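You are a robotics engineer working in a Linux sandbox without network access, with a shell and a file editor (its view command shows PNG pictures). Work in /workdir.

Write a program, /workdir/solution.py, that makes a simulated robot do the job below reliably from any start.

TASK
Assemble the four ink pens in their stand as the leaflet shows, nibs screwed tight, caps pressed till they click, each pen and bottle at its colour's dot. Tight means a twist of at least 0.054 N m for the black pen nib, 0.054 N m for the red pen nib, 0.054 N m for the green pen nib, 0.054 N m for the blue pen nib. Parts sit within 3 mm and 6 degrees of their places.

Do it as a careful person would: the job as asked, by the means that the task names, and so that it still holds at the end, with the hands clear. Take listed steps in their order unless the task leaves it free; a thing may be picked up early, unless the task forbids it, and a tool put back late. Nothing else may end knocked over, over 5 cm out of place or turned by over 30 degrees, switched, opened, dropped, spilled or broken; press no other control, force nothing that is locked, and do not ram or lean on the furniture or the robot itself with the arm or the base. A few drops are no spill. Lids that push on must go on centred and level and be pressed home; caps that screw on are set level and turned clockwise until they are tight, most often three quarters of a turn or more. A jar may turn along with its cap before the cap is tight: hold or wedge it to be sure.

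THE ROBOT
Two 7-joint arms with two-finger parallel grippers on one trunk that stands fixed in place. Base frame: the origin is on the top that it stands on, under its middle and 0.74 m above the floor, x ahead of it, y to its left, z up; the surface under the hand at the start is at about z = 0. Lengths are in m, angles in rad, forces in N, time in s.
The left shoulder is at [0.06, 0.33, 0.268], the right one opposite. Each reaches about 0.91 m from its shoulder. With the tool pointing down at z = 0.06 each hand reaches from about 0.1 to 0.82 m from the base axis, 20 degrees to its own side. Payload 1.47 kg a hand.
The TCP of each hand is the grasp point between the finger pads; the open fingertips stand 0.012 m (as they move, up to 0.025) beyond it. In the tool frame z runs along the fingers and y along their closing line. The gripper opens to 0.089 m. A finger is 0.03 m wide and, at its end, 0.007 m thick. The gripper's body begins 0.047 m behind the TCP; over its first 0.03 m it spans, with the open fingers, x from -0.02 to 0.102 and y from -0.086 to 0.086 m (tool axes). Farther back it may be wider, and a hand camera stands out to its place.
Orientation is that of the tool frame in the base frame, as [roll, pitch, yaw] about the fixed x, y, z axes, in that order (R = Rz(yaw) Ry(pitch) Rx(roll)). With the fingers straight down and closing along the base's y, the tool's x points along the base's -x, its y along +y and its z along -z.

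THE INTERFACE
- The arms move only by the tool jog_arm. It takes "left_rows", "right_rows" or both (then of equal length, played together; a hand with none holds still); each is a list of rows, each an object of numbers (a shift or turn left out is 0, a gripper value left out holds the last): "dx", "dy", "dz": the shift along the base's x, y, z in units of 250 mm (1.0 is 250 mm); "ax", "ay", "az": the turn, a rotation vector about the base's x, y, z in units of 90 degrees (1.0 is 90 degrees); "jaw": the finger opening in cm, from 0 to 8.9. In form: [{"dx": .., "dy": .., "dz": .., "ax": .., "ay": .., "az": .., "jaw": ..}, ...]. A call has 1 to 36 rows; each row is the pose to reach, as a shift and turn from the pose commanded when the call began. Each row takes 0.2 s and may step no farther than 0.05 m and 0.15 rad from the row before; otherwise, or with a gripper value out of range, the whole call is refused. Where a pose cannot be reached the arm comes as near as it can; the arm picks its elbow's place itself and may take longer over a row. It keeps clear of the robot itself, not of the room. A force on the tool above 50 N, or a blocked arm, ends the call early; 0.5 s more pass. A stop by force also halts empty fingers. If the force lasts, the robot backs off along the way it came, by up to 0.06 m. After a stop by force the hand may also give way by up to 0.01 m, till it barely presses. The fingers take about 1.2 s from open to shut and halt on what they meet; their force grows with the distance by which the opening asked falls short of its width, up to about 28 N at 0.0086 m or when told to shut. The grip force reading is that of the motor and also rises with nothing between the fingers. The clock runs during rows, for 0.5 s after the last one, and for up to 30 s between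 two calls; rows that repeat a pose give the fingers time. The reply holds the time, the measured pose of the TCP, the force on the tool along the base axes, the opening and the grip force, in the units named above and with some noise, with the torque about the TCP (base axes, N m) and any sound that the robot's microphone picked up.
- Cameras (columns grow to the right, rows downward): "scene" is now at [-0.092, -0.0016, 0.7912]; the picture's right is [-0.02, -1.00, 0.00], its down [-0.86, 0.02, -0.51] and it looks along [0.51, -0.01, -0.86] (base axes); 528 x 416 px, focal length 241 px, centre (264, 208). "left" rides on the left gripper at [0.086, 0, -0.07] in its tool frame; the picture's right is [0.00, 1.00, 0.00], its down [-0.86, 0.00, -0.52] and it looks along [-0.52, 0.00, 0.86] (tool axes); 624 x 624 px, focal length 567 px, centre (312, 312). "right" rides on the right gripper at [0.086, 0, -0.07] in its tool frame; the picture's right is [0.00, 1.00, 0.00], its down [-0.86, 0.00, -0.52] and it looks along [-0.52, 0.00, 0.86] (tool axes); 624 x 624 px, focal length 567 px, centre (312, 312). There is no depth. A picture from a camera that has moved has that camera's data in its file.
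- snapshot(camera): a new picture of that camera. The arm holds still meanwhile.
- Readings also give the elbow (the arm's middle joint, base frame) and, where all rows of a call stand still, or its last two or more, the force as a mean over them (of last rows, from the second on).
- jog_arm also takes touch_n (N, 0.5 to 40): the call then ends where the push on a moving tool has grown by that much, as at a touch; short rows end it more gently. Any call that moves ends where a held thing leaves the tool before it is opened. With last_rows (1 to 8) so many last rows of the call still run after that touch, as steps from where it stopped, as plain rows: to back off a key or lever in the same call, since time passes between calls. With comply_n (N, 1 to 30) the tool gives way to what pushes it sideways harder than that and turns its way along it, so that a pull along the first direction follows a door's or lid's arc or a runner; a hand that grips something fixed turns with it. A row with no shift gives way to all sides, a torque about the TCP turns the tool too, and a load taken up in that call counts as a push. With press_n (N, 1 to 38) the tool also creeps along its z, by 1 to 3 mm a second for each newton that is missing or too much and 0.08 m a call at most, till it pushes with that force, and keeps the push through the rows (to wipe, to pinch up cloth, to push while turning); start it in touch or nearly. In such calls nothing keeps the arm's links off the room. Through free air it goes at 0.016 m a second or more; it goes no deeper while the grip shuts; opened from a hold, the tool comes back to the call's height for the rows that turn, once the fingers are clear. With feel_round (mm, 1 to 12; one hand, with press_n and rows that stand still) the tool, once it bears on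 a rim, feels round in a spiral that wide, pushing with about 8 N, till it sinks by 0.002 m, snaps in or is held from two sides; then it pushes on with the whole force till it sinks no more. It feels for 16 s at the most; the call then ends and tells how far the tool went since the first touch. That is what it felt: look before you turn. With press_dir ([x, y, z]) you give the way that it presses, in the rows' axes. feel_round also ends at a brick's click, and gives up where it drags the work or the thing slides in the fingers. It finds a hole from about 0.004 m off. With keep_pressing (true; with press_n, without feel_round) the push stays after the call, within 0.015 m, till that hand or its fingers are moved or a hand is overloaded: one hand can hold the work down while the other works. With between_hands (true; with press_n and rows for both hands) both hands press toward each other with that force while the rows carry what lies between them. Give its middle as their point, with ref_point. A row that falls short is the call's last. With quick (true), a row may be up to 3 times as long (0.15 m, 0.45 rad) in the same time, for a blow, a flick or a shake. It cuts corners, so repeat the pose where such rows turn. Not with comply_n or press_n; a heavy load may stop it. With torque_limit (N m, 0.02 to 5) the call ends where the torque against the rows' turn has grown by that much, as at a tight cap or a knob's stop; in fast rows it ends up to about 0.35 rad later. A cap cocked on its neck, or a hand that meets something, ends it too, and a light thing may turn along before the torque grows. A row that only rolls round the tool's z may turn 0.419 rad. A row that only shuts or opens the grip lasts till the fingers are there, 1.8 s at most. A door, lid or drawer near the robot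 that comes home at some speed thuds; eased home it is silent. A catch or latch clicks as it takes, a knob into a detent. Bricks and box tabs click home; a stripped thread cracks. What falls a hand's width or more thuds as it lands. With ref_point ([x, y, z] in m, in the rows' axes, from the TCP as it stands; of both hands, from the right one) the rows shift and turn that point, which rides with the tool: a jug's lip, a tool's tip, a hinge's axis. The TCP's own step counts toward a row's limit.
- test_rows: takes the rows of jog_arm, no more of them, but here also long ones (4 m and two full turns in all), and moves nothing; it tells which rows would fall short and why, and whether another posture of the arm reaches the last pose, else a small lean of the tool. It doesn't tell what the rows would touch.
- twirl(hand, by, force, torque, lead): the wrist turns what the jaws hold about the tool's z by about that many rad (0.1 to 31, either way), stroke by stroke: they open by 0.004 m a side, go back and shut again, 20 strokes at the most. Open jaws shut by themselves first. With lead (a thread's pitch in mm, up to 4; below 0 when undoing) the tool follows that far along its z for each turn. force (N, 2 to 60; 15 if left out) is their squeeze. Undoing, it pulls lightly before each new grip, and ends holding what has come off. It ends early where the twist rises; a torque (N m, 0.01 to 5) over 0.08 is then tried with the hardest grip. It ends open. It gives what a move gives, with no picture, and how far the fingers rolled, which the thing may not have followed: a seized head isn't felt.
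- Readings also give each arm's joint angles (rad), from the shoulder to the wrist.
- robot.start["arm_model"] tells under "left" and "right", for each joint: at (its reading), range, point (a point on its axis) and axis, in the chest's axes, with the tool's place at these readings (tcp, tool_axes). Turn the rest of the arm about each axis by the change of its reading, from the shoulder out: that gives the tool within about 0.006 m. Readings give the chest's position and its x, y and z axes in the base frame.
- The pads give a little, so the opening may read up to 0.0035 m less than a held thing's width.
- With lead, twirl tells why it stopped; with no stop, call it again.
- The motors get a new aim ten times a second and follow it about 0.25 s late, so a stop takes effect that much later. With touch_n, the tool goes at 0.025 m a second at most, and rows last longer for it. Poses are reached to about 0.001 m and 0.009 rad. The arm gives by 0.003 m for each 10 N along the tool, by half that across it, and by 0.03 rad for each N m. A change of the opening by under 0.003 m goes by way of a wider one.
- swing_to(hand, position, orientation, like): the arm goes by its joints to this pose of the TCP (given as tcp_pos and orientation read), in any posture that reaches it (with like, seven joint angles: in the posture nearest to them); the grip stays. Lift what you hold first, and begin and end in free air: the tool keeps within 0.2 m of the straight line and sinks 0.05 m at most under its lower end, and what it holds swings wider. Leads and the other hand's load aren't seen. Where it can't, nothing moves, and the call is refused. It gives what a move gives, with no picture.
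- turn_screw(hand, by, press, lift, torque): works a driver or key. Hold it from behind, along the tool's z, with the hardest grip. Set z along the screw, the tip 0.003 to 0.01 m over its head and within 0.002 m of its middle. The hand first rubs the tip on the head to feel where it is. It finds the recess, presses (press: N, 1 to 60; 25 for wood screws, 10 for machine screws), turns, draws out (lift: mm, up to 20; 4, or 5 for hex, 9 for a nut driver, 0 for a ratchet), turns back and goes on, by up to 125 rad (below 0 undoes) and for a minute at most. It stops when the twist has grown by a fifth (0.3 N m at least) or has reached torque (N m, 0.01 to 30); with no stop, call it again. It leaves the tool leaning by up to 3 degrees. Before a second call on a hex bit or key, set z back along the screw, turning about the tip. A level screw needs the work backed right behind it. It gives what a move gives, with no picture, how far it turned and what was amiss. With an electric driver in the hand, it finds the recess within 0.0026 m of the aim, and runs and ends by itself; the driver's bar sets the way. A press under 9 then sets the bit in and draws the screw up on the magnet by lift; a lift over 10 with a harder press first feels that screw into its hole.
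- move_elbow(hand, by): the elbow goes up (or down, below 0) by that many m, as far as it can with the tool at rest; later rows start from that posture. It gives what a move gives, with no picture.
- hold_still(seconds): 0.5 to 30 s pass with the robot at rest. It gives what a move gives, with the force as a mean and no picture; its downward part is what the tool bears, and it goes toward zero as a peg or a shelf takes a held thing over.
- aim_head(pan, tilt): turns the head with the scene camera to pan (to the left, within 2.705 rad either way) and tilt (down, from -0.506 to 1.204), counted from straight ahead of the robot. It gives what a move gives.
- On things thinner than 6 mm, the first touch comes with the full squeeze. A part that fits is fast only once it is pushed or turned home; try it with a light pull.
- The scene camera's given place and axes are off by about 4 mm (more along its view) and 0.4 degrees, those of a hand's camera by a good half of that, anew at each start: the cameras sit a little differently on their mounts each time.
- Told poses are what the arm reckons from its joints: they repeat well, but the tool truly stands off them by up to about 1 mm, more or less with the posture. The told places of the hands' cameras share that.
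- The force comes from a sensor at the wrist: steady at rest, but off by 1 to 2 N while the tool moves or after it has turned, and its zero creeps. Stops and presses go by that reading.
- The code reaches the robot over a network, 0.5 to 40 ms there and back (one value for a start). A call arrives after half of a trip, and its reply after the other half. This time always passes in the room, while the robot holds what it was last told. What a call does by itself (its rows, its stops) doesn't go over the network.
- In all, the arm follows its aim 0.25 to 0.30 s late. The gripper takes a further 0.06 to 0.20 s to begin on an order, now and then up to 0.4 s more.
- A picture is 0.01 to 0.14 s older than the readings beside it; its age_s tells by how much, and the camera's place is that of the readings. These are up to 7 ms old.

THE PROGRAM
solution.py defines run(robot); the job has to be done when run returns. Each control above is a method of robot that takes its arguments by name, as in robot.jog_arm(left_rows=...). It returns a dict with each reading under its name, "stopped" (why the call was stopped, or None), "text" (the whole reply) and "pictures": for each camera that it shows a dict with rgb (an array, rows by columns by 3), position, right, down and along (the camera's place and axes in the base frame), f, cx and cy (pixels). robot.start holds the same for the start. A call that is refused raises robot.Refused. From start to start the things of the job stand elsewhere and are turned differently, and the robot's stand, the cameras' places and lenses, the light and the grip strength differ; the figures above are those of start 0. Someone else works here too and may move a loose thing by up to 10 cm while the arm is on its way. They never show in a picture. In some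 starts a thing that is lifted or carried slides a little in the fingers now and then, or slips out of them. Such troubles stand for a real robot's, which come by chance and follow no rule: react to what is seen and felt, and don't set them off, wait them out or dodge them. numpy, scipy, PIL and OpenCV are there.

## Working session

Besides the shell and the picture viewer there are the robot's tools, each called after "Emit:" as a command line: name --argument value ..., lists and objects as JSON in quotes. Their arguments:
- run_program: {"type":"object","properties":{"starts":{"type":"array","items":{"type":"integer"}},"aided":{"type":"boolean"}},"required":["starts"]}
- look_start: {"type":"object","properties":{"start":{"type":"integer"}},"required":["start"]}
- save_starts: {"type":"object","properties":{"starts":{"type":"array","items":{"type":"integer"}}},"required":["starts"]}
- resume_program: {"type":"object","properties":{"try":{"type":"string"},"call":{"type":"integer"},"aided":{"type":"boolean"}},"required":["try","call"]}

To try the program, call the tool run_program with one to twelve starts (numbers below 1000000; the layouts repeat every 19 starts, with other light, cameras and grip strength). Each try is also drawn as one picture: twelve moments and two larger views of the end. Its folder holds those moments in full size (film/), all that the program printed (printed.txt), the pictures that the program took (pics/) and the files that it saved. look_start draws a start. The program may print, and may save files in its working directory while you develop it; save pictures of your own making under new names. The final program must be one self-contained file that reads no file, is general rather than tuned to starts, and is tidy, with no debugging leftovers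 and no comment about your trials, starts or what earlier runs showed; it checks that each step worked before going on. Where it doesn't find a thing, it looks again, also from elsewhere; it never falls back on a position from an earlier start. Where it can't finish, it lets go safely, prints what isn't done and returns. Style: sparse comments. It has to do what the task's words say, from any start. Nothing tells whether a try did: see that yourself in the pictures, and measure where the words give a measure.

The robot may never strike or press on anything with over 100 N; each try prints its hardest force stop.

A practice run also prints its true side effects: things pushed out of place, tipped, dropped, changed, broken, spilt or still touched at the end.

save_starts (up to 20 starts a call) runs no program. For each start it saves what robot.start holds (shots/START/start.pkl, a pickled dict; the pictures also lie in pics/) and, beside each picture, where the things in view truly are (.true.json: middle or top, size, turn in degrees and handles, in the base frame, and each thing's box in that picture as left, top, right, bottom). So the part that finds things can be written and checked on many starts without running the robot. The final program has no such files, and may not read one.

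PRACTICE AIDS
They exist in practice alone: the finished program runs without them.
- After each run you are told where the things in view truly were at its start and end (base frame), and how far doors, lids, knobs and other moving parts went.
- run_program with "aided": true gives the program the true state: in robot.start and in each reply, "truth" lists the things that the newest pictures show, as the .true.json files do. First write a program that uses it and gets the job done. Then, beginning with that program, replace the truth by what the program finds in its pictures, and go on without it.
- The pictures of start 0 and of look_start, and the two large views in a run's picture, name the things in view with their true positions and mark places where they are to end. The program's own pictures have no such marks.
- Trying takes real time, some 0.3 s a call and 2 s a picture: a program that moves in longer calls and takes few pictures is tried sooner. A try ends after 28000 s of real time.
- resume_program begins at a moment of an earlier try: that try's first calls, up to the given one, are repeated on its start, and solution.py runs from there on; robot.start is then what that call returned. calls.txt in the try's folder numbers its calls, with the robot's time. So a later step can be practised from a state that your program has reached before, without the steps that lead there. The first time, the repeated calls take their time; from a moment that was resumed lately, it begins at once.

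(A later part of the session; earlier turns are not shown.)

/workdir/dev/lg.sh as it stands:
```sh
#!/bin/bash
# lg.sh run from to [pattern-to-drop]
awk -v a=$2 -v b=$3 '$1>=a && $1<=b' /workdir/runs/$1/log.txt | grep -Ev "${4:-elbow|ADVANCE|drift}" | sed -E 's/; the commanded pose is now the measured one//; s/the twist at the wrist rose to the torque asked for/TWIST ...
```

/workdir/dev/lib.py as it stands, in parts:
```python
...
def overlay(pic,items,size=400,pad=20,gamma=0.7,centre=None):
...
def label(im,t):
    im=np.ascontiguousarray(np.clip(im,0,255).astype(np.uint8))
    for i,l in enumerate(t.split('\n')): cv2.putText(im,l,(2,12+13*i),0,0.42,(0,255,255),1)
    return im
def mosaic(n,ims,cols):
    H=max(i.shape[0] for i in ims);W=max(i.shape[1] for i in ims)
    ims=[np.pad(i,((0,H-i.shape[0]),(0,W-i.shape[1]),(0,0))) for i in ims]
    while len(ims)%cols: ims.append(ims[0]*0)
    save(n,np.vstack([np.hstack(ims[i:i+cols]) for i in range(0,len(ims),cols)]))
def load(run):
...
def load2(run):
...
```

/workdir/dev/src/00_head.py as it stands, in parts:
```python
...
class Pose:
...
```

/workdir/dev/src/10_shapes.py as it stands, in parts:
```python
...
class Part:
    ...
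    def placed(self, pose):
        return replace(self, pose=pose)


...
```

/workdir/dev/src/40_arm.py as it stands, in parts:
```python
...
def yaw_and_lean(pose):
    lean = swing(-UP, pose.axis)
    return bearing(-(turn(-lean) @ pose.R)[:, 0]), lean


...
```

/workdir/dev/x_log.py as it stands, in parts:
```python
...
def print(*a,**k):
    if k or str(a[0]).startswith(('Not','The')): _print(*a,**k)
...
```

```bash
cd /workdir; W=150 dev/lg.sh 015_start10 258 356 "elbow|ADVANCE|drift|spotted (green|blue|sepia|white)"; W=150 dev/lg.sh 015_start10 456 600 "elbow|ADVANCE|drift|spotted (green|blue|sepia|white)"
```

```text
 259 733.9 seated? blue-nib@[ 306.5 -157.8 106.8] t0 [0.13 0.15 0.41] [ -0.05 1.86 1000. ] 0.56 0.94 1
 259 733.9 FETCH black-cap@[ 193.1 -473.7 9.8] t90 true [ 2.93 -2.31 0.19] 90 -52.00 -136.08
 259 733.9 plans True (0.30 right 0.76 0.69) 0.03
 261 737.9 confirm black-cap@[ 193.1 -473.7 9.8] t90 [ 1.95 -2.3 -0.02] 0.49 0.72 0.70
 264 744.6 shut 19.20 [-18.63 0.07 42.24] [-0.4 0. -0.1]
 269 756.6 true in hand [-3. -0.53 -0.52] tilt 0
 269 756.6 in hand [-1.3 0.29 3.04] 0.16 0.83 0.53 7
 271 758.6 true in hand [-1.69 -1.06 -2.66] tilt 9
 271 758.6 in hand [-0.56 -0.73 0.69] -0.00 0.93 0.93 1
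 273 762.7 lowered 105.05 86.00 [-0.2 1.7 -0.4]
 274 764.8 lowered 92.93 86.00 [ 0.1 2. -0.1]
 275 764.8 true in hand [-1.35 0.1 -3.96] tilt 8
 275 764.8 seated? black-cap@[306.4 -1.8 111.5] t0 [0.42 1.27 4.04] [ 1.32 3.83 999.99] 0.00 0.86 1
 275 764.8 TROUBLE (cap black) it does not go in
 279 768.6 true in hand [-1.22 -0.02 -3.35] tilt 7
 279 768.6 in hand [ 0.2 0.14 -0.24] 0.00 0.93 0.93 1
 281 773.6 lowered 86.08 86.00 [-0.3 0. 0.2]
 284 776.1 seated? black-cap@[306.4 -1.8 111.5] t0 [-0.31 -0.23 -0.11] [ -0.96 -0.73 1000. ] 0.00 0.11 1
 288 784.0 seated? black-cap@[306.4 -1.8 111.5] t0 [-1.05 -0.85 2.14] [-17.89 -26.59 999.49] -0.02 0.23 2
 288 784.0 TROUBLE (cap black) it is not in its seat
 288 784.0 seated? black-cap@[306.4 -1.8 111.5] t0 [0. 0. 0.] [ 0. 0. 1000.] 0.00 0.00 0
 292 791.6 seated? black-cap@[306.4 -1.8 111.5] t0 [-1.02 -0.81 1.65] [-18.77 -26.3 999.48] -0.02 0.25 2
 298 800.0 spotted red-cap@[ 289.6 -507.2 9.9] t90 (0.68 0.45) 0.71
 298 800.0 spotted black-cap@[268.1 -13.6 37.8] t90 (0.66 1.77) 0.96
 298 800.0 FETCH black-cap@[268.1 -13.6 37.8] t90 true [-1.11 -0.41 0.2 ] 91 -19.00 -109.74
 298 800.0 nudge right [-11.82 -32.94 0. ]
 300 805.8 confirm black-cap@[268.1 -13.6 37.8] t90 [ 0.01 -0.33 -0.22] 0.62 1.00 0.85
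 302 810.7 TROUBLE (cap black) the hand met something on its way down
 310 820.6 spotted black-cap@[267.8 -15.8 37.7] t90 (0.61 1.65) 0.94
 310 820.6 FETCH black-cap@[267.8 -15.8 37.7] t90 true [-0.76 -0.21 0.31] 90 -20.00 -110.45
 310 820.6 nudge right [-4. 34.13 0. ]
 312 826.6 confirm black-cap@[267.8 -15.8 37.7] t90 [-0.22 -0.54 -0.13] 0.64 1.00 0.90
 314 831.6 TROUBLE (cap black) the hand met something on its way down
 322 841.8 spotted black-cap@[270.6 -11.3 37.8] t90 (0.59 1.79) 0.95
 322 841.8 FETCH black-cap@[270.6 -11.3 37.8] t90 true [-0.59 -0.71 0.24] 90 -27.00 -116.84
 322 841.8 plans True (3.44 right -2.03 0.87) 0.03
 322 841.8 TROUBLE (cap black) the right arm has no clear way
 322 841.8 FETCH red-cap@[ 289.6 -507.2 9.9] t90 true [-1.62 27.18 0.1 ] 90 3.00 91.56
 322 841.8 plans True (1.74 right 1.59 0.34) 0.02
 324 850.6 confirm red-cap@[ 289.6 -507.2 9.9] t90 [ 0.88 0.58 -0. ] 0.32 1.00 0.34
 324 850.6 TROUBLE (cap red) it is no longer where it was
 333 865.1 spotted red-cap@[ 288.7 -479.5 9.7] t90 (0.94 3.00) 0.91
 333 865.1 spotted black-cap@[ 100.4 -374.3 9.9] t90 (0.31 1.00) 0.53
 333 865.1 FETCH red-cap@[ 288.7 -479.5 9.7] t90 true [-0.73 -0.51 0.25] 90 3.00 -87.27
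 333 865.1 plans False (0.51 right 1.61 0.00) 0.03
 335 870.4 confirm red-cap@[ 288.7 -479.5 9.7] t90 [-0.11 0.15 -0.04] 0.86 1.00 0.98
 338 877.1 shut 18.80 [-23.38 -0.11 16.23] [-0.3 -0.3 0.9]
 341 887.1 set down red-cap@[ 250.2 -560. 11.7] t90
 343 889.4 TROUBLE (cap red) it had to be moved first
 350 901.8 spotted red-cap@[ 250.8 -559.6 9.9] t90 (0.90 3.00) 0.99
 350 901.8 FETCH red-cap@[ 250.8 -559.6 9.9] t90 true [-0.84 -0.41 0.13] 90 2.00 -86.45
 350 901.8 plans True (0.76 right 1.63 0.52) 0.03
 352 907.0 confirm red-cap@[ 250.8 -559.6 9.9] t90 [-0.33 -0.08 -0.07] 0.79 1.00 0.96
 355 913.7 shut 19.20 [-24.5 -0.15 37.97] [ 0.1 -0.1 -0.1]
 456 1087.7 spotted black-cap@[271.2 -11.4 37.6] t90 (0.69 1.27) 0.94
 456 1087.7 FETCH black-cap@[271.2 -11.4 37.6] t90 true [-1.2 -0.58 0.39] 90 -27.00 -116.71
 456 1087.7 plans True (3.68 left -2.03 1.04) 0.02
 460 1101.4 confirm black-cap@[271.2 -11.4 37.6] t90 [-1.14 -0.06 -0.09] 0.43 1.00 0.92
 463 1107.6 shut 19.20 [ 6.88 -0.69 47.67] [0.4 0.1 0.1]
 466 1114.7 true in hand [-1.96 0.15 1.35] tilt 1
 466 1114.7 in hand [-2.45 -0.72 1.1 ] -0.01 0.82 0.82 1
 468 1117.3 true in hand [ 0.68 0.56 -0.58] tilt 0
 468 1117.3 in hand [ 0.5 -0.34 -0.31] 0.00 0.83 0.83 1
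 470 1122.3 lowered 86.02 86.00 [ 0. -0.2 0. ]
 473 1125.0 seated? black-cap@[306.4 -1.8 111.5] t0 [0. 0.02 0. ] [ -0.02 0.05 1000. ] -0.00 0.00 1
 478 1136.7 seated? black-cap@[306.4 -1.8 111.5] t0 [-1.31 -0.62 34.1 ] [-26.87 -18.1 999.48] -0.00 0.25 2
 478 1136.7 TROUBLE (cap black) it is not in its seat
 478 1136.7 seated? black-cap@[306.4 -1.8 111.5] t0 [0. 0. 0.] [ 0. 0. 1000.] 0.00 0.00 0
 482 1144.3 seated? black-cap@[306.4 -1.8 111.5] t0 [-0.71 -0.72 1.71] [ -2.08 -26.36 999.65] -0.02 0.23 2
 488 1152.6 spotted black-cap@[308.5 64.8 36.3] t88 (0.67 2.19) 0.56
 488 1152.6 FETCH black-cap@[308.5 64.8 36.3] t88 true [-218.53 -60.85 -26.28] 90 10.00 -88.72
 488 1152.6 plans False (1.60 left -1.54 0.00) 0.03
 493 1167.8 confirm black-cap@[308.5 64.8 36.3] t88 [-0.47 0.1 0.05] 0.36 1.00 0.63
 496 1173.3 shut 19.60 [14.74 0.15 18.69] [0.1 0. 0.3]
 499 1183.4 set down black-cap@[190.3 70.1 11.6] t90
 501 1185.7 TROUBLE (cap black) it had to be moved first
 508 1200.2 spotted black-cap@[88.6 4.2 9.4] t90 (0.39 3.00) 0.71
 508 1200.2 FETCH black-cap@[88.6 4.2 9.4] t90 true [ 1.4 -0.23 0.6 ] 90 10.00 -79.88
 508 1200.2 plans True (0.48 left 1.74 0.52) 0.03
 510 1204.6 confirm black-cap@[88.6 4.2 9.4] t90 [ 0.65 0.67 -0.1 ] 0.64 1.00 0.89
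 513 1211.3 shut 19.20 [-23.34 0.04 37.93] [0. 0.4 0.1]
 517 1219.3 true in hand [0.82 1.58 0.1 ] tilt 1
 517 1219.3 in hand [-0.32 0.57 -0.58] -0.00 0.81 0.81 1
 519 1224.3 lowered 86.35 86.00 [ 0. 0.6 -0.3]
 522 1227.0 seated? black-cap@[306.4 -1.8 111.5] t0 [-0.25 -0.82 0.6 ] [ 0.09 -0.49 1000. ] -0.02 0.19 1
 527 1238.3 seated? black-cap@[306.4 -1.8 111.5] t0 [-0.98 -0.65 1.18] [-11.75 -19.07 999.75] -0.02 0.22 2
 527 1238.3 TROUBLE (cap black) it is not in its seat
 527 1238.3 seated? black-cap@[306.4 -1.8 111.5] t0 [0. 0. 0.] [ 0. 0. 1000.] 0.00 0.00 0
 531 1245.8 seated? black-cap@[306.4 -1.8 111.5] t0 [-0.79 -0.77 1.58] [ -4.57 -22.85 999.73] -0.02 0.26 2
 537 1254.3 spotted black-cap@[301.1 34.8 35.1] t103 (0.77 2.72) 0.62
 537 1254.3 FETCH black-cap@[301.1 34.8 35.1] t103 true [-3.06 0.19 2.9 ] 90 89.00 179.89
 537 1254.3 plans True (2.74 left -0.00 0.34) (2.90 left 3.14 0.34) 0.03
 540 1266.7 confirm black-cap@[301.1 34.8 35.1] t103 [-1.63 0.42 -0.03] 0.48 1.00 0.67
 543 1272.4 shut 19.20 [-33.03 0.42 30.58] [-0.2 -0.1 -0.1]
 547 1280.8 true in hand [-0.09 1.42 -1.3 ] tilt 13
 547 1280.8 in hand [-1.43 0.49 -1.79] 0.20 0.69 0.34 54
 549 1285.8 true in hand [-0.25 -0.11 -0.51] tilt 1
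 549 1285.8 in hand [-0.46 -0.89 -0.56] 0.00 0.85 0.85 1
 551 1290.7 lowered 86.21 86.00 [ 0.1 -0.4 -0.4]
 554 1293.4 seated? black-cap@[306.4 -1.8 111.5] t0 [ 0.66 -0.78 0.99] [ 1.13 0.01 1000. ] -0.04 0.15 1
 560 1305.9 seated? black-cap@[306.4 -1.8 111.5] t0 [-1.01 -0.77 1.69] [ -9.47 -25.65 999.63] -0.03 0.21 2
 560 1305.9 TROUBLE (cap black) it is not in its seat
 560 1305.9 seated? black-cap@[306.4 -1.8 111.5] t0 [0. 0. 0.] [ 0. 0. 1000.] 0.00 0.00 0
 564 1313.5 seated? black-cap@[306.4 -1.8 111.5] t0 [-0.61 -0.37 1.24] [ -7.3 -9.95 999.92] -0.02 0.21 2
 570 1321.8 spotted black-cap@[185.2 66.1 9.8] t90 (0.61 3.00) 0.69
 570 1321.8 FETCH black-cap@[185.2 66.1 9.8] t90 true [161.84 16.89 0.25] 90 176.00 46.66
 570 1321.8 plans True (0.46 left -2.32 0.34) 0.03
 571 1329.5 TROUBLE (cap black) the left arm has no clear way
 571 1329.5 view: the left arm has no clear way
 571 1329.5 view: the left arm has no clear way
 574 1335.2 view: the left arm has no clear way
 574 1335.2 view: the left arm has no clear way
 576 1344.3 view: the left arm did not arrive (None)
 576 1344.3 view: the left arm has no clear way
 576 1344.3 view: the left arm has no clear way
 576 1344.3 view: the left arm has no clear way
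 576 1344.3 view: the left arm has no clear way
 576 1344.3 view: the left arm has no clear way
 576 1344.3 view: the left arm has no clear way
 576 1344.3 view: the left arm has no clear way
 576 1344.3 view: the left arm has no clear way
 576 1344.3 view: the left arm has no clear way
 576 1344.3 view: the left arm has no clear way
 576 1344.3 view: the left arm has no clear way
 576 1344.3 view: the left arm has no clear way
 580 1356.0 view: the left arm has no clear way
 580 1356.0 view: the left arm has no clear way
 580 1356.0 view: the left arm has no clear way
 582 1358.1 spotted black-cap@[164.3 41.3 9.8] t90 (0.35 3.00) 0.50
 582 1358.1 FETCH black-cap@[164.3 41.3 9.8] t90 true [182.74 41.7 0.18] 90 176.00 46.66
 582 1358.1 plans True (0.87 left 0.81 0.52) 0.03
 585 1367.5 confirm black-cap@[164.3 41.3 9.8] t90 [-0.51 1.04 -0.07] 0.67 1.00 0.65
 588 1374.2 shut 19.60 [23.79 0.14 38.35] [0.3 0.6 0.2]
 589 1375.6 TROUBLE (cap black) the left arm has no clear way
 591 1379.2 TROUBLE (cap black) the left arm has no clear way
 595 1388.7 true in hand [183.69 -7.37 -1.96] tilt 90
 595 1388.7 in hand [-1.99 -0.78 -0.91] -0.14 0.47 0.47 54
 595 1388.7 TROUBLE (cap black) it cannot be made out in the fingers
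 597 1391.5 TROUBLE (cap black) the left arm has no clear way
 598 1392.4 TROUBLE (cap black) there is no free spot to set it down on
 599 1393.1 TROUBLE (cap black) there is no free spot to set it down on
 600 1393.9 Traceback (most recent call last): | File "solution.py", line 1894, in work | all(self.step(kind) for kind in SEATS) | ~~~^^^^^^^^^^^^^^^^
 600 1393.9 END done 15 real 1585.49 cpu 74.45
```

```bash
cd /workdir/dev && cat > t24.py <<'E'
from lib import *
D,E,get=load2('015_start10'); ims=[]; k=('cap','black')
for n in (261,269,275,279,284,466,517,547,585,595):
    p=get(n); S=p.scene
    q=p.held.placed(p.T@p.held.pose) if p.held else S.parts[k]
    ims.append(label(overlay(p,[(q.shape,q.pose)],380,60),f'{n}'))
mosaic('a',ims,5)
E
python3 t24.py
```

```text
(no output)
```

View /workdir/pics/a.png

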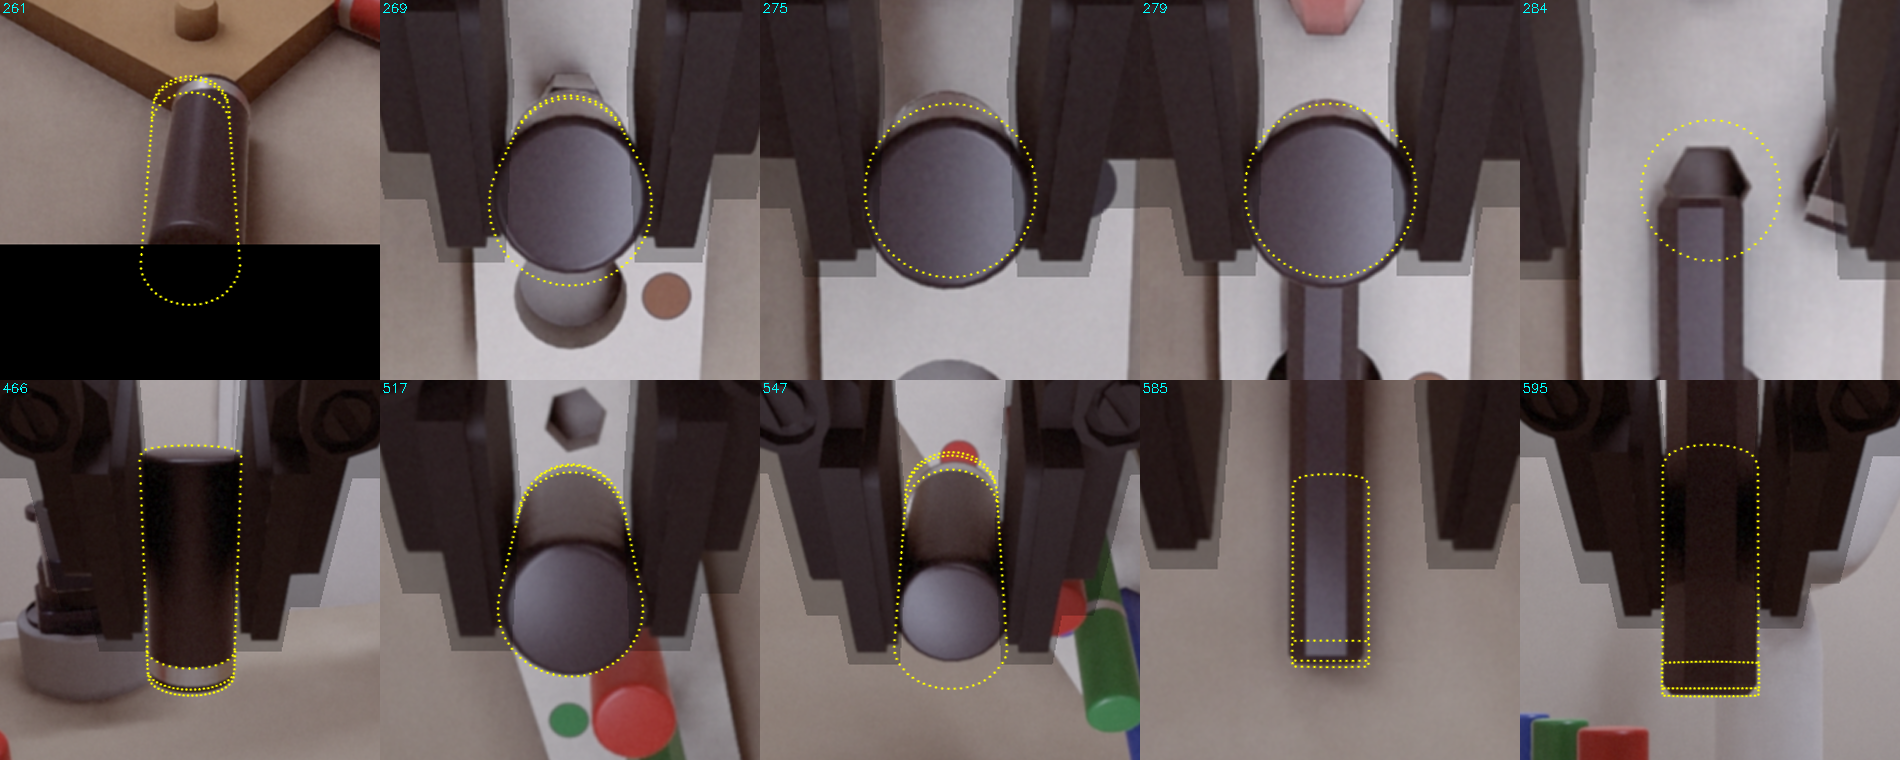

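```bash
cd /workdir; cat > dev/h.py <<'E'
# h.py run side from to : poses and joints
from lib import *
D=pickle.load(open(f'/workdir/runs/{sys.argv[1]}/data.pkl','rb')); s=sys.argv[2]
for n,c,k,r in D['hist']:
    if int(sys.argv[3])<=n<=int(sys.argv[4]) and s+'_tcp_pos' in r:
        T=Pose(np.array(r[s+'_tcp_pos']),Rotation.from_euler('xyz',r[s+'_orientation']).as_matrix()); y,l=yaw_and_lean(T)
        ex=[x for x in r['text'].split('\n') if not x.startswith(('left_','right_','t:','chest','head'))]
        print(' '.join(f"{n} {c} {list(k.values())} {np.round(T.p*1000)} y{y:.2f} ax{T.axis} J{np.array(r[s+'_joint angles'])} F{np.array(r[s+'_ft_force'])} o{r[s+'_opening']*1000:.0f} {str(ex)[:150]}".split()))
E
cd dev; W=150 ./lg.sh 015_start4 88 102 xx; python3 h.py 015_start4 left 89 102;  python3 h.py 015_start4 right 227 231; W=150 ./lg.sh 015_start16 236 240 xx; python3 h.py 015_start16 right 236 241
```

```text
 88 156.7 seated? green-barrel@[ 205.6 -106.6 48. ] t0 [-0.36 -0.12 0.55] [ 0.77 0.66 1000. ] 0.86 0.94 1
 88 156.7 ADVANCE (barrel green) green-barrel@[ 205.3 -106.7 48.6] t0 0
 88 156.7 ADVANCE (barrel blue) blue-barrel@[218.8 277. 48. ] t0 0
 88 156.7 plans True (1.42 left 2.68 0.25) 0.02
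 90 160.6 confirm blue-barrel@[218.8 277. 48. ] t0 [0.07 0.09 0.24] 0.87 1.00 0.92
 93 164.9 shut 16.70 [16.02 0.01 78.5 ] [0.2 0.2 0.1]
 94 166.2 ADVANCE (barrel blue) None 1
 95 173.0 TROUBLE (barrel blue) the left arm did not arrive (None)
 97 174.5 ADVANCE (barrel blue) None 1
 98 175.3 TROUBLE (barrel blue) the left arm did not arrive (None)
 100 176.7 ADVANCE (barrel blue) None 1
 102 179.7 true in hand [ 0.6 -0.6 -0.1] tilt 1
 102 179.7 in hand [ 0.35 0.14 -0.19] 0.00 0.91 0.91 1
 102 179.7 drift [-0.3 0.12 0.02] 0.82
89 jog_arm [] [222. 275. 132.] y2.68 ax[-0.22 0.11 -0.97] J[ 0.11 -0.81 0.25 2.93 0.14 1.25 -0.26] F[-0.3 -0.1 -0.2] o27 ["left joints allow a turn about the tool's z of: [4.189, -3.142]"]
91 jog_arm [] [223. 276. 129.] y2.64 ax[-0.22 0.12 -0.97] J[ 0.13 -0.81 0.26 2.94 0.14 1.24 -0.28] F[0. 0.2 0. ] o27 ["left joints allow a turn about the tool's z of: [4.189, -3.142]"]
92 jog_arm [4] [222. 275. 86.] y2.64 ax[-0.22 0.12 -0.97] J[ 0.13 -0.68 0.28 3.02 0.16 1.04 -0.27] F[ 0. 0.1 -0.1] o27 ["left joints allow a turn about the tool's z of: [4.014, -2.967]"]
93 jog_arm [] [222. 275. 86.] y2.64 ax[-0.22 0.12 -0.97] J[ 0.13 -0.68 0.28 3.02 0.16 1.04 -0.27] F[0.2 0.2 0.1] o17 ["left joints allow a turn about the tool's z of: [4.014, -2.967]"]
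94 jog_arm [] [222. 275. 116.] y2.64 ax[-0.22 0.12 -0.97] J[ 0.13 -0.77 0.26 2.96 0.14 1.19 -0.27] F[ 0.2 0. -0.4] o17 ["left joints allow a turn about the tool's z of: [4.014, -3.316]"]
95 jog_arm [] [ 218. -143. 189.] y1.11 ax[ 0.11 0.21 -0.97] J[ 0.69 0.34 0.72 1.78 -0.38 1.31 -0.49] F[ 0.1 0.2 -0.1] o17 ['left hand out of reach, approached as far as the arm can: row 31 (row 31: the arm would meet the other arm; short by 0.024 m and 0.07 rad)', "left j
96 jog_arm [] [ 218. -143. 189.] y1.11 ax[ 0.11 0.21 -0.97] J[ 0.69 0.34 0.72 1.78 -0.38 1.31 -0.49] F[0.3 0.2 0. ] o17 ["left joints allow a turn about the tool's z of: [0.0, -3.665]"]
97 jog_arm [] [ 218. -143. 193.] y1.11 ax[ 0.11 0.21 -0.97] J[ 0.69 0.34 0.72 1.78 -0.38 1.32 -0.49] F[0.3 0.3 0. ] o17 ['left hand out of reach, approached as far as the arm can: row 1 (row 1: the arm would meet the other arm; short by 0.008 m and 0.0 rad)', "left join
98 jog_arm [] [ 218. -143. 192.] y1.11 ax[ 0.11 0.21 -0.97] J[ 0.69 0.34 0.72 1.78 -0.38 1.32 -0.49] F[0.2 0.1 0.1] o17 ['left hand out of reach, approached as far as the arm can: row 1 (row 1: the arm would meet the other arm; short by 0.007 m and 0.017 rad)', "left jo
99 jog_arm [] [ 218. -143. 192.] y1.11 ax[ 0.11 0.21 -0.97] J[ 0.69 0.34 0.72 1.78 -0.38 1.32 -0.49] F[0.1 0.1 0. ] o17 ["left joints allow a turn about the tool's z of: [0.0, -3.665]"]
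100 jog_arm [] [ 218. -143. 192.] y1.11 ax[ 0.11 0.21 -0.97] J[ 0.69 0.34 0.72 1.78 -0.38 1.32 -0.49] F[0.2 0.1 0.1] o17 ['left hand out of reach, approached as far as the arm can: row 1 (row 1: the arm would meet the other arm; short by 0.014 m and 0.0 rad)', "left join
101 jog_arm [] [ 208. -162. 123.] y2.09 ax[-0.12 0.22 -0.97] J[ 0.79 0.51 0.56 1.72 -0.21 1.24 0.37] F[ 0.1 -0.1 -0.1] o17 ["left joints allow a turn about the tool's z of: [3.84, -2.793]"]
227 jog_arm [] [ 171. -352. 133.] y-3.13 ax[-0.68 -0.01 -0.73] J[ 0.15 -0.42 -0.23 2.78 -0.12 1.53 0.01] F[ 0.4 -0.1 0.1] o25 ["right joints allow a turn about the tool's z of: [3.316, -4.363]"]
229 jog_arm [] [ 172. -351. 129.] y-3.13 ax[-0.68 -0.01 -0.73] J[ 0.15 -0.4 -0.23 2.78 -0.11 1.51 0.01] F[0.1 0.1 0.2] o25 ["right joints allow a turn about the tool's z of: [3.316, -4.363]"]
230 jog_arm [4] [ 172. -352. 99.] y-3.13 ax[-0.68 -0.01 -0.73] J[ 0.15 -0.31 -0.24 2.82 -0.11 1.38 0. ] F[0.2 0.3 0.6] o25 ["right hand out of reach, approached as far as the arm can: row 7 (row 7: the arm would meet the robot's body; short by 0.004 m and 0.0 rad)", "right
231 jog_arm [] [ 172. -352. 179.] y-3.13 ax[-0.68 -0.01 -0.73] J[ 0.14 -0.52 -0.2 2.71 -0.1 1.7 0.02] F[ 0.1 0.1 -0.3] o25 ["right joints allow a turn about the tool's z of: [3.316, -4.538]"]
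 236 712.3 seated? blue-nib@[257.6 -57.5 106.8] t0 [ 0.02 -0.18 -0.32] [ -0.4 0.83 1000. ] 0.55 0.94 1
 236 712.3 ADVANCE (nib blue) blue-nib@[257.6 -57.6 106.5] t0 0
 236 712.3 ADVANCE (cap black) black-cap@[ 158. -320.2 23.8] t0 0
 236 712.3 plans True (3.61 right -2.56 0.75) 0.03
 238 716.9 confirm black-cap@[ 158. -320.2 23.8] t0 [ 0.15 -0.36 -0.28] 0.69 0.96 0.84
 240 719.7 TROUBLE (cap black) the hand met something on its way down
237 jog_arm [] [ 171. -311. 133.] y-2.56 ax[-0.57 -0.37 -0.73] J[ 0.29 -0.44 0.13 2.81 -0.08 1.51 -0.16] F[ 0.5 -0.5 -1.3] o30 ["right joints allow a turn about the tool's z of: [3.316, -4.363]"]
239 jog_arm [] [ 171. -311. 129.] y-2.56 ax[-0.57 -0.37 -0.73] J[ 0.29 -0.43 0.13 2.81 -0.08 1.49 -0.16] F[ 0.5 -0.6 -1.2] o30 ["right joints allow a turn about the tool's z of: [3.316, -4.363]"]
240 jog_arm [4] [ 171. -311. 102.] y-2.56 ax[-0.57 -0.37 -0.73] J[ 0.28 -0.34 0.13 2.84 -0.08 1.38 -0.14] F[ 0. 0.2 -0.2] o30 ["right hand out of reach, approached as far as the arm can: row 7 (row 7: the arm would meet the robot's body; short by 0.007 m and 0.0 rad)", "right
241 jog_arm [] [ 171. -311. 178.] y-2.56 ax[-0.57 -0.37 -0.74] J[ 0.29 -0.55 0.12 2.73 -0.08 1.68 -0.18] F[-0.1 0.1 -0.1] o30 ["right joints allow a turn about the tool's z of: [3.142, -4.538]"]
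```

```bash
cd /workdir/dev; sed -i "s/if not x.startswith(('left_'/if 'allow a turn' not in x and not x.startswith(('left_'/; s/{str(ex)\[:150\]}/{str(ex).replace('out of reach, approached as far as the arm can','')[:150]}/" h.py; python3 h.py 015_start10 left 538 592;  W=150 ./lg.sh 015_start8 255 350 "elbow|ADVANCE|drift|spotted (green-[nb]|green-cap|blue|sepia|white|red|black)"; python3 h.py 015_start8 left 316 346
```

```text
538 jog_arm [] [330. 391. 331.] y1.90 ax[ 0. 0. -1.] J[ 0.33 -0.76 -0.36 2.33 -0.25 1.54 -1.17] F[-1.2 2.1 -1.6] o88 []
539 jog_arm [] [283. 35. 134.] y-0.00 ax[ 0.34 -0. -0.94] J[ 1.01 -0.29 0.03 2.69 -0.52 0.62 -1.7 ] F[ 0.2 0.8 -1.8] o30 []
541 jog_arm [] [282. 35. 130.] y-0.00 ax[ 0.34 -0. -0.94] J[ 1. -0.28 0.03 2.7 -0.53 0.6 -1.69] F[ 0.7 1.7 -1.7] o30 []
542 jog_arm [4] [281. 35. 59.] y-0.00 ax[ 0.34 -0. -0.94] J[ 0.91 -0.05 0.07 2.71 -0.83 0.39 -1.41] F[ 0.1 -0.1 0. ] o30 []
543 jog_arm [] [281. 35. 59.] y-0.01 ax[ 0.34 -0. -0.94] J[ 0.91 -0.05 0.07 2.71 -0.83 0.39 -1.42] F[-0.2 -0.1 -0.1] o19 []
544 jog_arm [] [281. 35. 89.] y-0.01 ax[ 0.34 -0. -0.94] J[ 0.94 -0.16 0.06 2.72 -0.67 0.47 -1.56] F[-0.1 -0.2 -0.2] o19 []
545 jog_arm [] [320. 21. 181.] y1.04 ax[-0.5 -0.86 -0.13] J[ 2.19 -0.68 -1.87 2.44 0.89 1.08 -2.42] F[ 0.3 -1.2 2. ] o19 []
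546 move_elbow ['left', 0.047454135871980885] [320. 21. 182.] y1.05 ax[-0.5 -0.86 -0.13] J[ 2.52 -0.37 -2.24 2.4 1.12 1.35 -2.56] F[ 0.2 -1.8 1.5] o19 []
548 jog_arm [] [301. 19. 187.] y1.83 ax[ 0.24 -0.91 -0.33] J[ 2.89 0.79 -2.16 3.01 2.29 1.25 -2.22] F[-0.4 -1.3 1.3] o19 []
550 jog_arm [] [301. 18. 180.] y1.83 ax[ 0.24 -0.91 -0.32] J[ 2.87 0.76 -2.13 3.01 2.31 1.25 -2.25] F[-0.7 -1.2 1.6] o19 []
551 jog_arm [4] [302. 18. 130.] y1.83 ax[ 0.24 -0.91 -0.33] J[ 2.63 0.52 -1.91 2.98 2.4 1.28 -2.53] F[ 0.1 -0.4 -0.4] o19 []
552 jog_arm [] [302. 18. 130.] y1.83 ax[ 0.24 -0.91 -0.33] J[ 2.63 0.52 -1.91 2.98 2.4 1.28 -2.53] F[0.3 0.1 0.1] o30 []
553 jog_arm [] [301. 18. 185.] y1.83 ax[ 0.24 -0.91 -0.33] J[ 2.89 0.78 -2.16 3.01 2.29 1.24 -2.23] F[ 0.2 -0.2 -0.2] o30 []
555 jog_arm [] [330. 390. 331.] y1.90 ax[ 0. -0. -1.] J[ 2.15 0.83 -2.65 2.32 0.35 1.59 -1.89] F[-0.7 1.6 -1.5] o89 []
556 move_elbow ['left', 0.02644764259535448] [330. 390. 331.] y1.90 ax[ 0. -0. -1.] J[ 2.58 0.72 -2.92 2.34 0.15 1.51 -1.64] F[-0.9 1.8 -1.8] o89 []
557 jog_arm [] [330. 390. 331.] y1.90 ax[-0. -0. -1.] J[ 2.58 0.72 -2.92 2.34 0.15 1.51 -1.64] F[-1. 1.7 -1.7] o89 []
559 jog_arm [] [330. 390. 331.] y1.90 ax[-0. -0. -1.] J[ 2.58 0.72 -2.92 2.34 0.15 1.51 -1.64] F[-1. 1.5 -1.5] o89 []
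561 jog_arm [] [330. 390. 331.] y1.90 ax[-0. -0. -1.] J[ 2.58 0.72 -2.92 2.34 0.15 1.51 -1.64] F[-0.8 1.4 -1.4] o89 []
563 jog_arm [] [330. 390. 331.] y1.90 ax[ 0. -0. -1.] J[ 2.58 0.72 -2.92 2.34 0.15 1.51 -1.64] F[-0.9 1.1 -1.7] o89 []
565 jog_arm [] [330. 390. 331.] y1.90 ax[-0. -0. -1.] J[ 2.58 0.72 -2.92 2.34 0.15 1.51 -1.64] F[-0.9 1.4 -1.3] o89 []
567 jog_arm [] [330. 390. 331.] y1.90 ax[ 0. -0. -1.] J[ 2.58 0.72 -2.92 2.34 0.15 1.51 -1.64] F[-1. 1.4 -1.4] o89 []
569 jog_arm [] [330. 390. 331.] y1.90 ax[-0. -0. -1.] J[ 2.6 0.71 -2.93 2.34 0.14 1.51 -1.63] F[-1.1 1.7 -1.5] o89 []
571 jog_arm [] [330. 390. 331.] y1.90 ax[-0. -0. -1.] J[ 2.6 0.71 -2.92 2.34 0.14 1.51 -1.63] F[-1. 1.4 -1.9] o89 []
572 jog_arm [] [148. -52. 225.] y1.27 ax[ 0.05 0.15 -0.99] J[ 2.91 0.91 -1.89 2.13 0.7 1.52 -1.15] F[-0.6 1.5 -1.7] o89 []
573 move_elbow ['left', 0.10367056423941101] [149. -52. 225.] y1.27 ax[ 0.04 0.15 -0.99] J[ 3.05 0.64 -1.9 2.15 0.5 1.37 -0.96] F[-0.8 1.7 -1.9] o89 ['left hand : row 1']
575 jog_arm [] [154. 52. 353.] y-0.44 ax[-0.3 -0.01 -0.95] J[ 2.44 1.23 -2.4 2.03 0.85 2.36 2.79] F[ 0.3 0.9 -2.1] o89 []
576 jog_arm [] [154. 59. 361.] y-0.13 ax[-0.32 -0.02 -0.95] J[ 2.4 1.22 -2.41 2.01 0.83 2.41 3.06] F[ 0.5 1.3 -2. ] o89 ["left hand : row 3 (row 3: the arm would meet the robot's body; short by 0.003 m and 0.07 rad)"]
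577 jog_arm [] [150. -43. 192.] y1.65 ax[ 0.05 0.27 -0.96] J[ 2.95 0.55 -1.73 2.15 0.39 1.35 -0.5 ] F[-1.2 1.7 -2. ] o89 []
578 jog_arm [] [150. -51. 178.] y1.27 ax[ 0.09 0.29 -0.95] J[ 2.89 0.45 -1.61 2.14 0.28 1.29 -0.76] F[-0.5 1.4 -1.6] o89 []
579 move_elbow ['left', 0.028188773723081484] [149. -50. 178.] y1.27 ax[ 0.09 0.29 -0.95] J[ 2.91 0.18 -1.54 2.15 0.03 1.25 -0.54] F[-0.8 1.7 -1.8] o89 []
581 jog_arm [] [222. -51. 225.] y1.87 ax[-0.04 0.16 -0.99] J[ 2.84 0.33 -1.78 2.07 0.28 1.31 -0.35] F[-1.1 1.7 -1.8] o89 []
583 jog_arm [] [175. 54. 135.] y0.81 ax[-0.34 -0.36 -0.86] J[ 2.73 1.15 -2.06 2.76 1.33 1.74 -2.4 ] F[-0.3 0.4 -0.9] o30 []
584 move_elbow ['left', 0.13855500280762278] [176. 54. 135.] y0.82 ax[-0.34 -0.37 -0.86] J[ 3.06 0.76 -2.26 2.79 1.14 1.32 -2.28] F[ 0.1 0.4 -1.3] o30 ['left hand : row 1']
586 jog_arm [] [175. 55. 130.] y0.82 ax[-0.34 -0.37 -0.86] J[ 3.03 0.78 -2.23 2.8 1.17 1.33 -2.3 ] F[-0.1 0.4 -1.2] o30 []
587 jog_arm [4] [175. 54. 32.] y0.82 ax[-0.34 -0.37 -0.86] J[ 2.63 0.73 -1.65 2.81 1.53 1.24 -2.57] F[ 0.3 0.3 -0.2] o30 []
588 jog_arm [] [175. 54. 32.] y0.82 ax[-0.34 -0.37 -0.86] J[ 2.63 0.73 -1.66 2.81 1.53 1.24 -2.57] F[0.3 0.6 0.2] o20 []
589 jog_arm [] [175. 55. 62.] y0.82 ax[-0.34 -0.37 -0.86] J[ 2.76 0.78 -1.83 2.82 1.44 1.3 -2.5 ] F[-0.2 0.4 -0.5] o20 []
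590 jog_arm [] [175. 55. 62.] y0.82 ax[-0.34 -0.37 -0.86] J[ 2.75 0.78 -1.83 2.82 1.44 1.3 -2.5 ] F[-0.4 0.3 -0.4] o20 []
591 jog_arm [] [175. 55. 203.] y0.81 ax[-0.34 -0.36 -0.86] J[ 2.79 1.11 -2.28 2.67 1.14 1.81 -2.3 ] F[ 0.3 0. -0.5] o20 []
592 jog_arm [] [175. 55. 202.] y0.81 ax[-0.34 -0.36 -0.86] J[ 2.79 1.11 -2.28 2.67 1.14 1.8 -2.3 ] F[ 0.3 0.3 -0.5] o20 []
 258 462.0 spotted green-cartridge@[169.8 123.8 4.2] t90 (0.35 0.64) 0.83
 258 462.0 FETCH green-cartridge@[169.8 123.8 4.2] t90 true [ 133.24 -165.79 89.77] 90 176.00 81.54
 258 462.0 plans True (1.53 right -1.71 0.34) (1.72 left 1.42 0.87) 0.01
 260 471.4 confirm green-cartridge@[169.8 123.8 4.2] t90 [0. 0. 0.] 0.00 1.00 0.00
 260 471.4 TROUBLE (cartridge green) it is no longer where it was
 283 512.7 spotted green-cartridge@[348.9 -26. 6.6] t89 (0.37 0.86) 0.52
 283 512.7 FETCH green-cartridge@[348.9 -26. 6.6] t89 true [-45.88 -16.01 87.37] 90 176.00 -91.42
 283 512.7 nudge right [16.44 30.18 0. ]
 287 525.5 confirm green-cartridge@[348.9 -26. 6.6] t89 [-7.2 1.75 0.06] 0.00 1.00 0.73
 287 525.5 TROUBLE (cartridge green) it is no longer where it was
 308 568.4 spotted green-cartridge@[271.4 -45.1 27.6] t92 (0.48 0.65) 0.54
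 308 568.4 FETCH green-cartridge@[271.4 -45.1 27.6] t92 true [31.55 3.15 66.36] 90 176.00 -92.80
 308 568.4 nudge right [-17.16 -29.77 0. ]
 312 580.7 confirm green-cartridge@[271.4 -45.1 27.6] t92 [ 3.84 -0.72 -0.02] 0.13 1.00 0.58
 312 580.7 TROUBLE (cartridge green) it is no longer where it was
 313 582.3 plans True (0.06 left 1.38 0.00) 0.01
 317 589.7 confirm blue-cartridge@[317.5 353.7 44.4] t0 [-1.71 -0.25 0.04] 0.48 0.93 0.76
 320 593.9 shut 8.50 [ 0.28 -0.29 83.36] [-0.3 -0.2 0.2]
 323 601.8 true in hand [ 0.34 0.12 -0.04] tilt 0
 323 601.8 in hand [ 0.98 -0.5 -0.44] 0.00 0.88 0.88 1
 325 607.9 lowered 33.29 32.94 [-0.1 0.2 0.5]
 328 610.4 seated? blue-cartridge@[306.5 -58.5 66. ] t0 [-0.17 0.01 0.47] [ -1.16 0.33 1000. ] 0.04 0.92 1
 342 636.5 spotted green-cartridge@[45.8 59.4 4.4] t90 (0.67 2.56) 0.78
 342 636.5 FETCH green-cartridge@[45.8 59.4 4.4] t90 true [ 0.21 -0.38 -0.45] 90 168.00 -101.49
 342 636.5 plans True (1.85 left 1.37 0.34) (2.06 left 1.37 0.17) 0.01
 345 648.9 TROUBLE (cartridge green) the left arm did not arrive (None)
 347 652.9 view: the left arm did not arrive (None)
316 move_elbow ['left', 0.04127514960557921] [317. 354. 130.] y1.39 ax[-0. 0. -1.] J[-2.98 0.65 2.87 2.89 -0.22 0.9 -1.67] F[0.1 1. 0.1] o19 []
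318 jog_arm [] [315. 354. 126.] y1.39 ax[ 0. 0. -1.] J[-2.98 0.65 2.86 2.9 -0.22 0.88 -1.67] F[-0.1 0.7 0.3] o19 []
319 jog_arm [4] [315. 354. 90.] y1.39 ax[-0. 0. -1.] J[-2.75 0.59 2.56 2.94 -0.46 0.77 -1.51] F[ 0. -0.2 0.2] o19 []
320 jog_arm [] [316. 354. 90.] y1.39 ax[-0. 0. -1.] J[-2.75 0.59 2.56 2.94 -0.46 0.76 -1.51] F[-0.3 -0.2 0.2] o8 []
321 jog_arm [] [316. 354. 121.] y1.39 ax[-0. 0. -1.] J[-2.65 0.73 2.5 2.89 -0.52 0.94 -1.44] F[ 0.1 -0.1 -0.4] o8 []
322 jog_arm [] [306. -58. 190.] y1.56 ax[-0. 0. -1.] J[-1.7 -0.01 2.7 2.14 0.01 0.99 -0.58] F[-0.1 0.1 -0.2] o8 []
324 jog_arm [] [306. -57. 182.] y1.57 ax[-0. 0. -1.] J[-1.7 -0.02 2.7 2.16 0.01 0.97 -0.58] F[ 0.1 -0.3 -0.1] o8 []
325 jog_arm [4] [306. -58. 117.] y1.57 ax[-0. 0. -1.] J[-1.67 -0.14 2.66 2.24 0.09 0.78 -0.64] F[-0.1 0.2 0.5] o8 []
326 jog_arm [] [306. -58. 117.] y1.57 ax[-0. 0.01 -1. ] J[-1.66 -0.14 2.66 2.23 0.09 0.8 -0.64] F[0.2 0.3 0.4] o18 []
327 jog_arm [] [306. -58. 149.] y1.57 ax[-0. 0.01 -1. ] J[-1.63 -0.08 2.63 2.2 0.04 0.88 -0.6 ] F[0.2 0.2 0.1] o18 []
329 jog_arm [] [330. 490. 331.] y1.90 ax[-0. -0. -1.] J[-2.45 0.93 2.4 2.21 -0.58 1.69 -1.13] F[-0.1 0.1 -0.2] o89 []
330 move_elbow ['left', 0.07060566574446264] [330. 489. 330.] y1.90 ax[-0. -0. -1.] J[-3.05 0.64 2.7 2.25 -0.26 1.49 -1.5 ] F[-0.1 0.3 0. ] o89 []
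331 jog_arm [] [330. 489. 330.] y1.90 ax[-0. -0. -1.] J[-3.05 0.64 2.69 2.25 -0.26 1.49 -1.5 ] F[ 0.1 0.5 -0.1] o89 []
333 jog_arm [] [330. 489. 330.] y1.90 ax[-0. -0. -1.] J[-3.05 0.64 2.69 2.25 -0.26 1.49 -1.5 ] F[0.1 0.3 0.1] o89 []
335 jog_arm [] [330. 489. 330.] y1.90 ax[-0. -0. -1.] J[-3.05 0.64 2.69 2.25 -0.26 1.49 -1.5 ] F[-0.2 0.3 -0.1] o89 []
337 jog_arm [] [330. 489. 330.] y1.90 ax[-0. -0. -1.] J[-3.05 0.64 2.69 2.25 -0.26 1.49 -1.5 ] F[-0.3 0. -0.2] o89 []
339 jog_arm [] [330. 489. 330.] y1.90 ax[-0. -0. -1.] J[-3.04 0.64 2.69 2.25 -0.26 1.49 -1.49] F[-0.1 0.2 0.1] o89 []
341 jog_arm [] [330. 489. 330.] y1.90 ax[-0. -0. -1.] J[-3.04 0.64 2.69 2.25 -0.26 1.49 -1.49] F[-0.1 0. 0.1] o89 []
343 jog_arm [] [330. 489. 330.] y1.90 ax[-0. -0. -1.] J[-3.04 0.64 2.69 2.25 -0.26 1.49 -1.49] F[-0.1 0.2 0.1] o89 []
344 move_elbow ['right', 0.03149245811141277] [330. 489. 330.] y1.90 ax[-0. -0. -1.] J[-3.04 0.64 2.69 2.25 -0.26 1.49 -1.49] F[0.1 0.3 0. ] o89 []
345 jog_arm [] [ 53. 37. 137.] y1.38 ax[ 0.07 0.33 -0.94] J[-1.02 0.21 2.66 2.48 -0.14 1.19 -0.02] F[0.5 0.1 0.2] o19 ["left hand : row 18 (row 18: the arm would meet the robot's body; short by 0.01 m and 0.017 rad)"]
346 jog_arm [] [ 54. 36. 180.] y1.38 ax[ 0.07 0.33 -0.94] J[-1. 0.29 2.66 2.42 -0.16 1.33 0. ] F[0. 0.1 0. ] o19 []
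```

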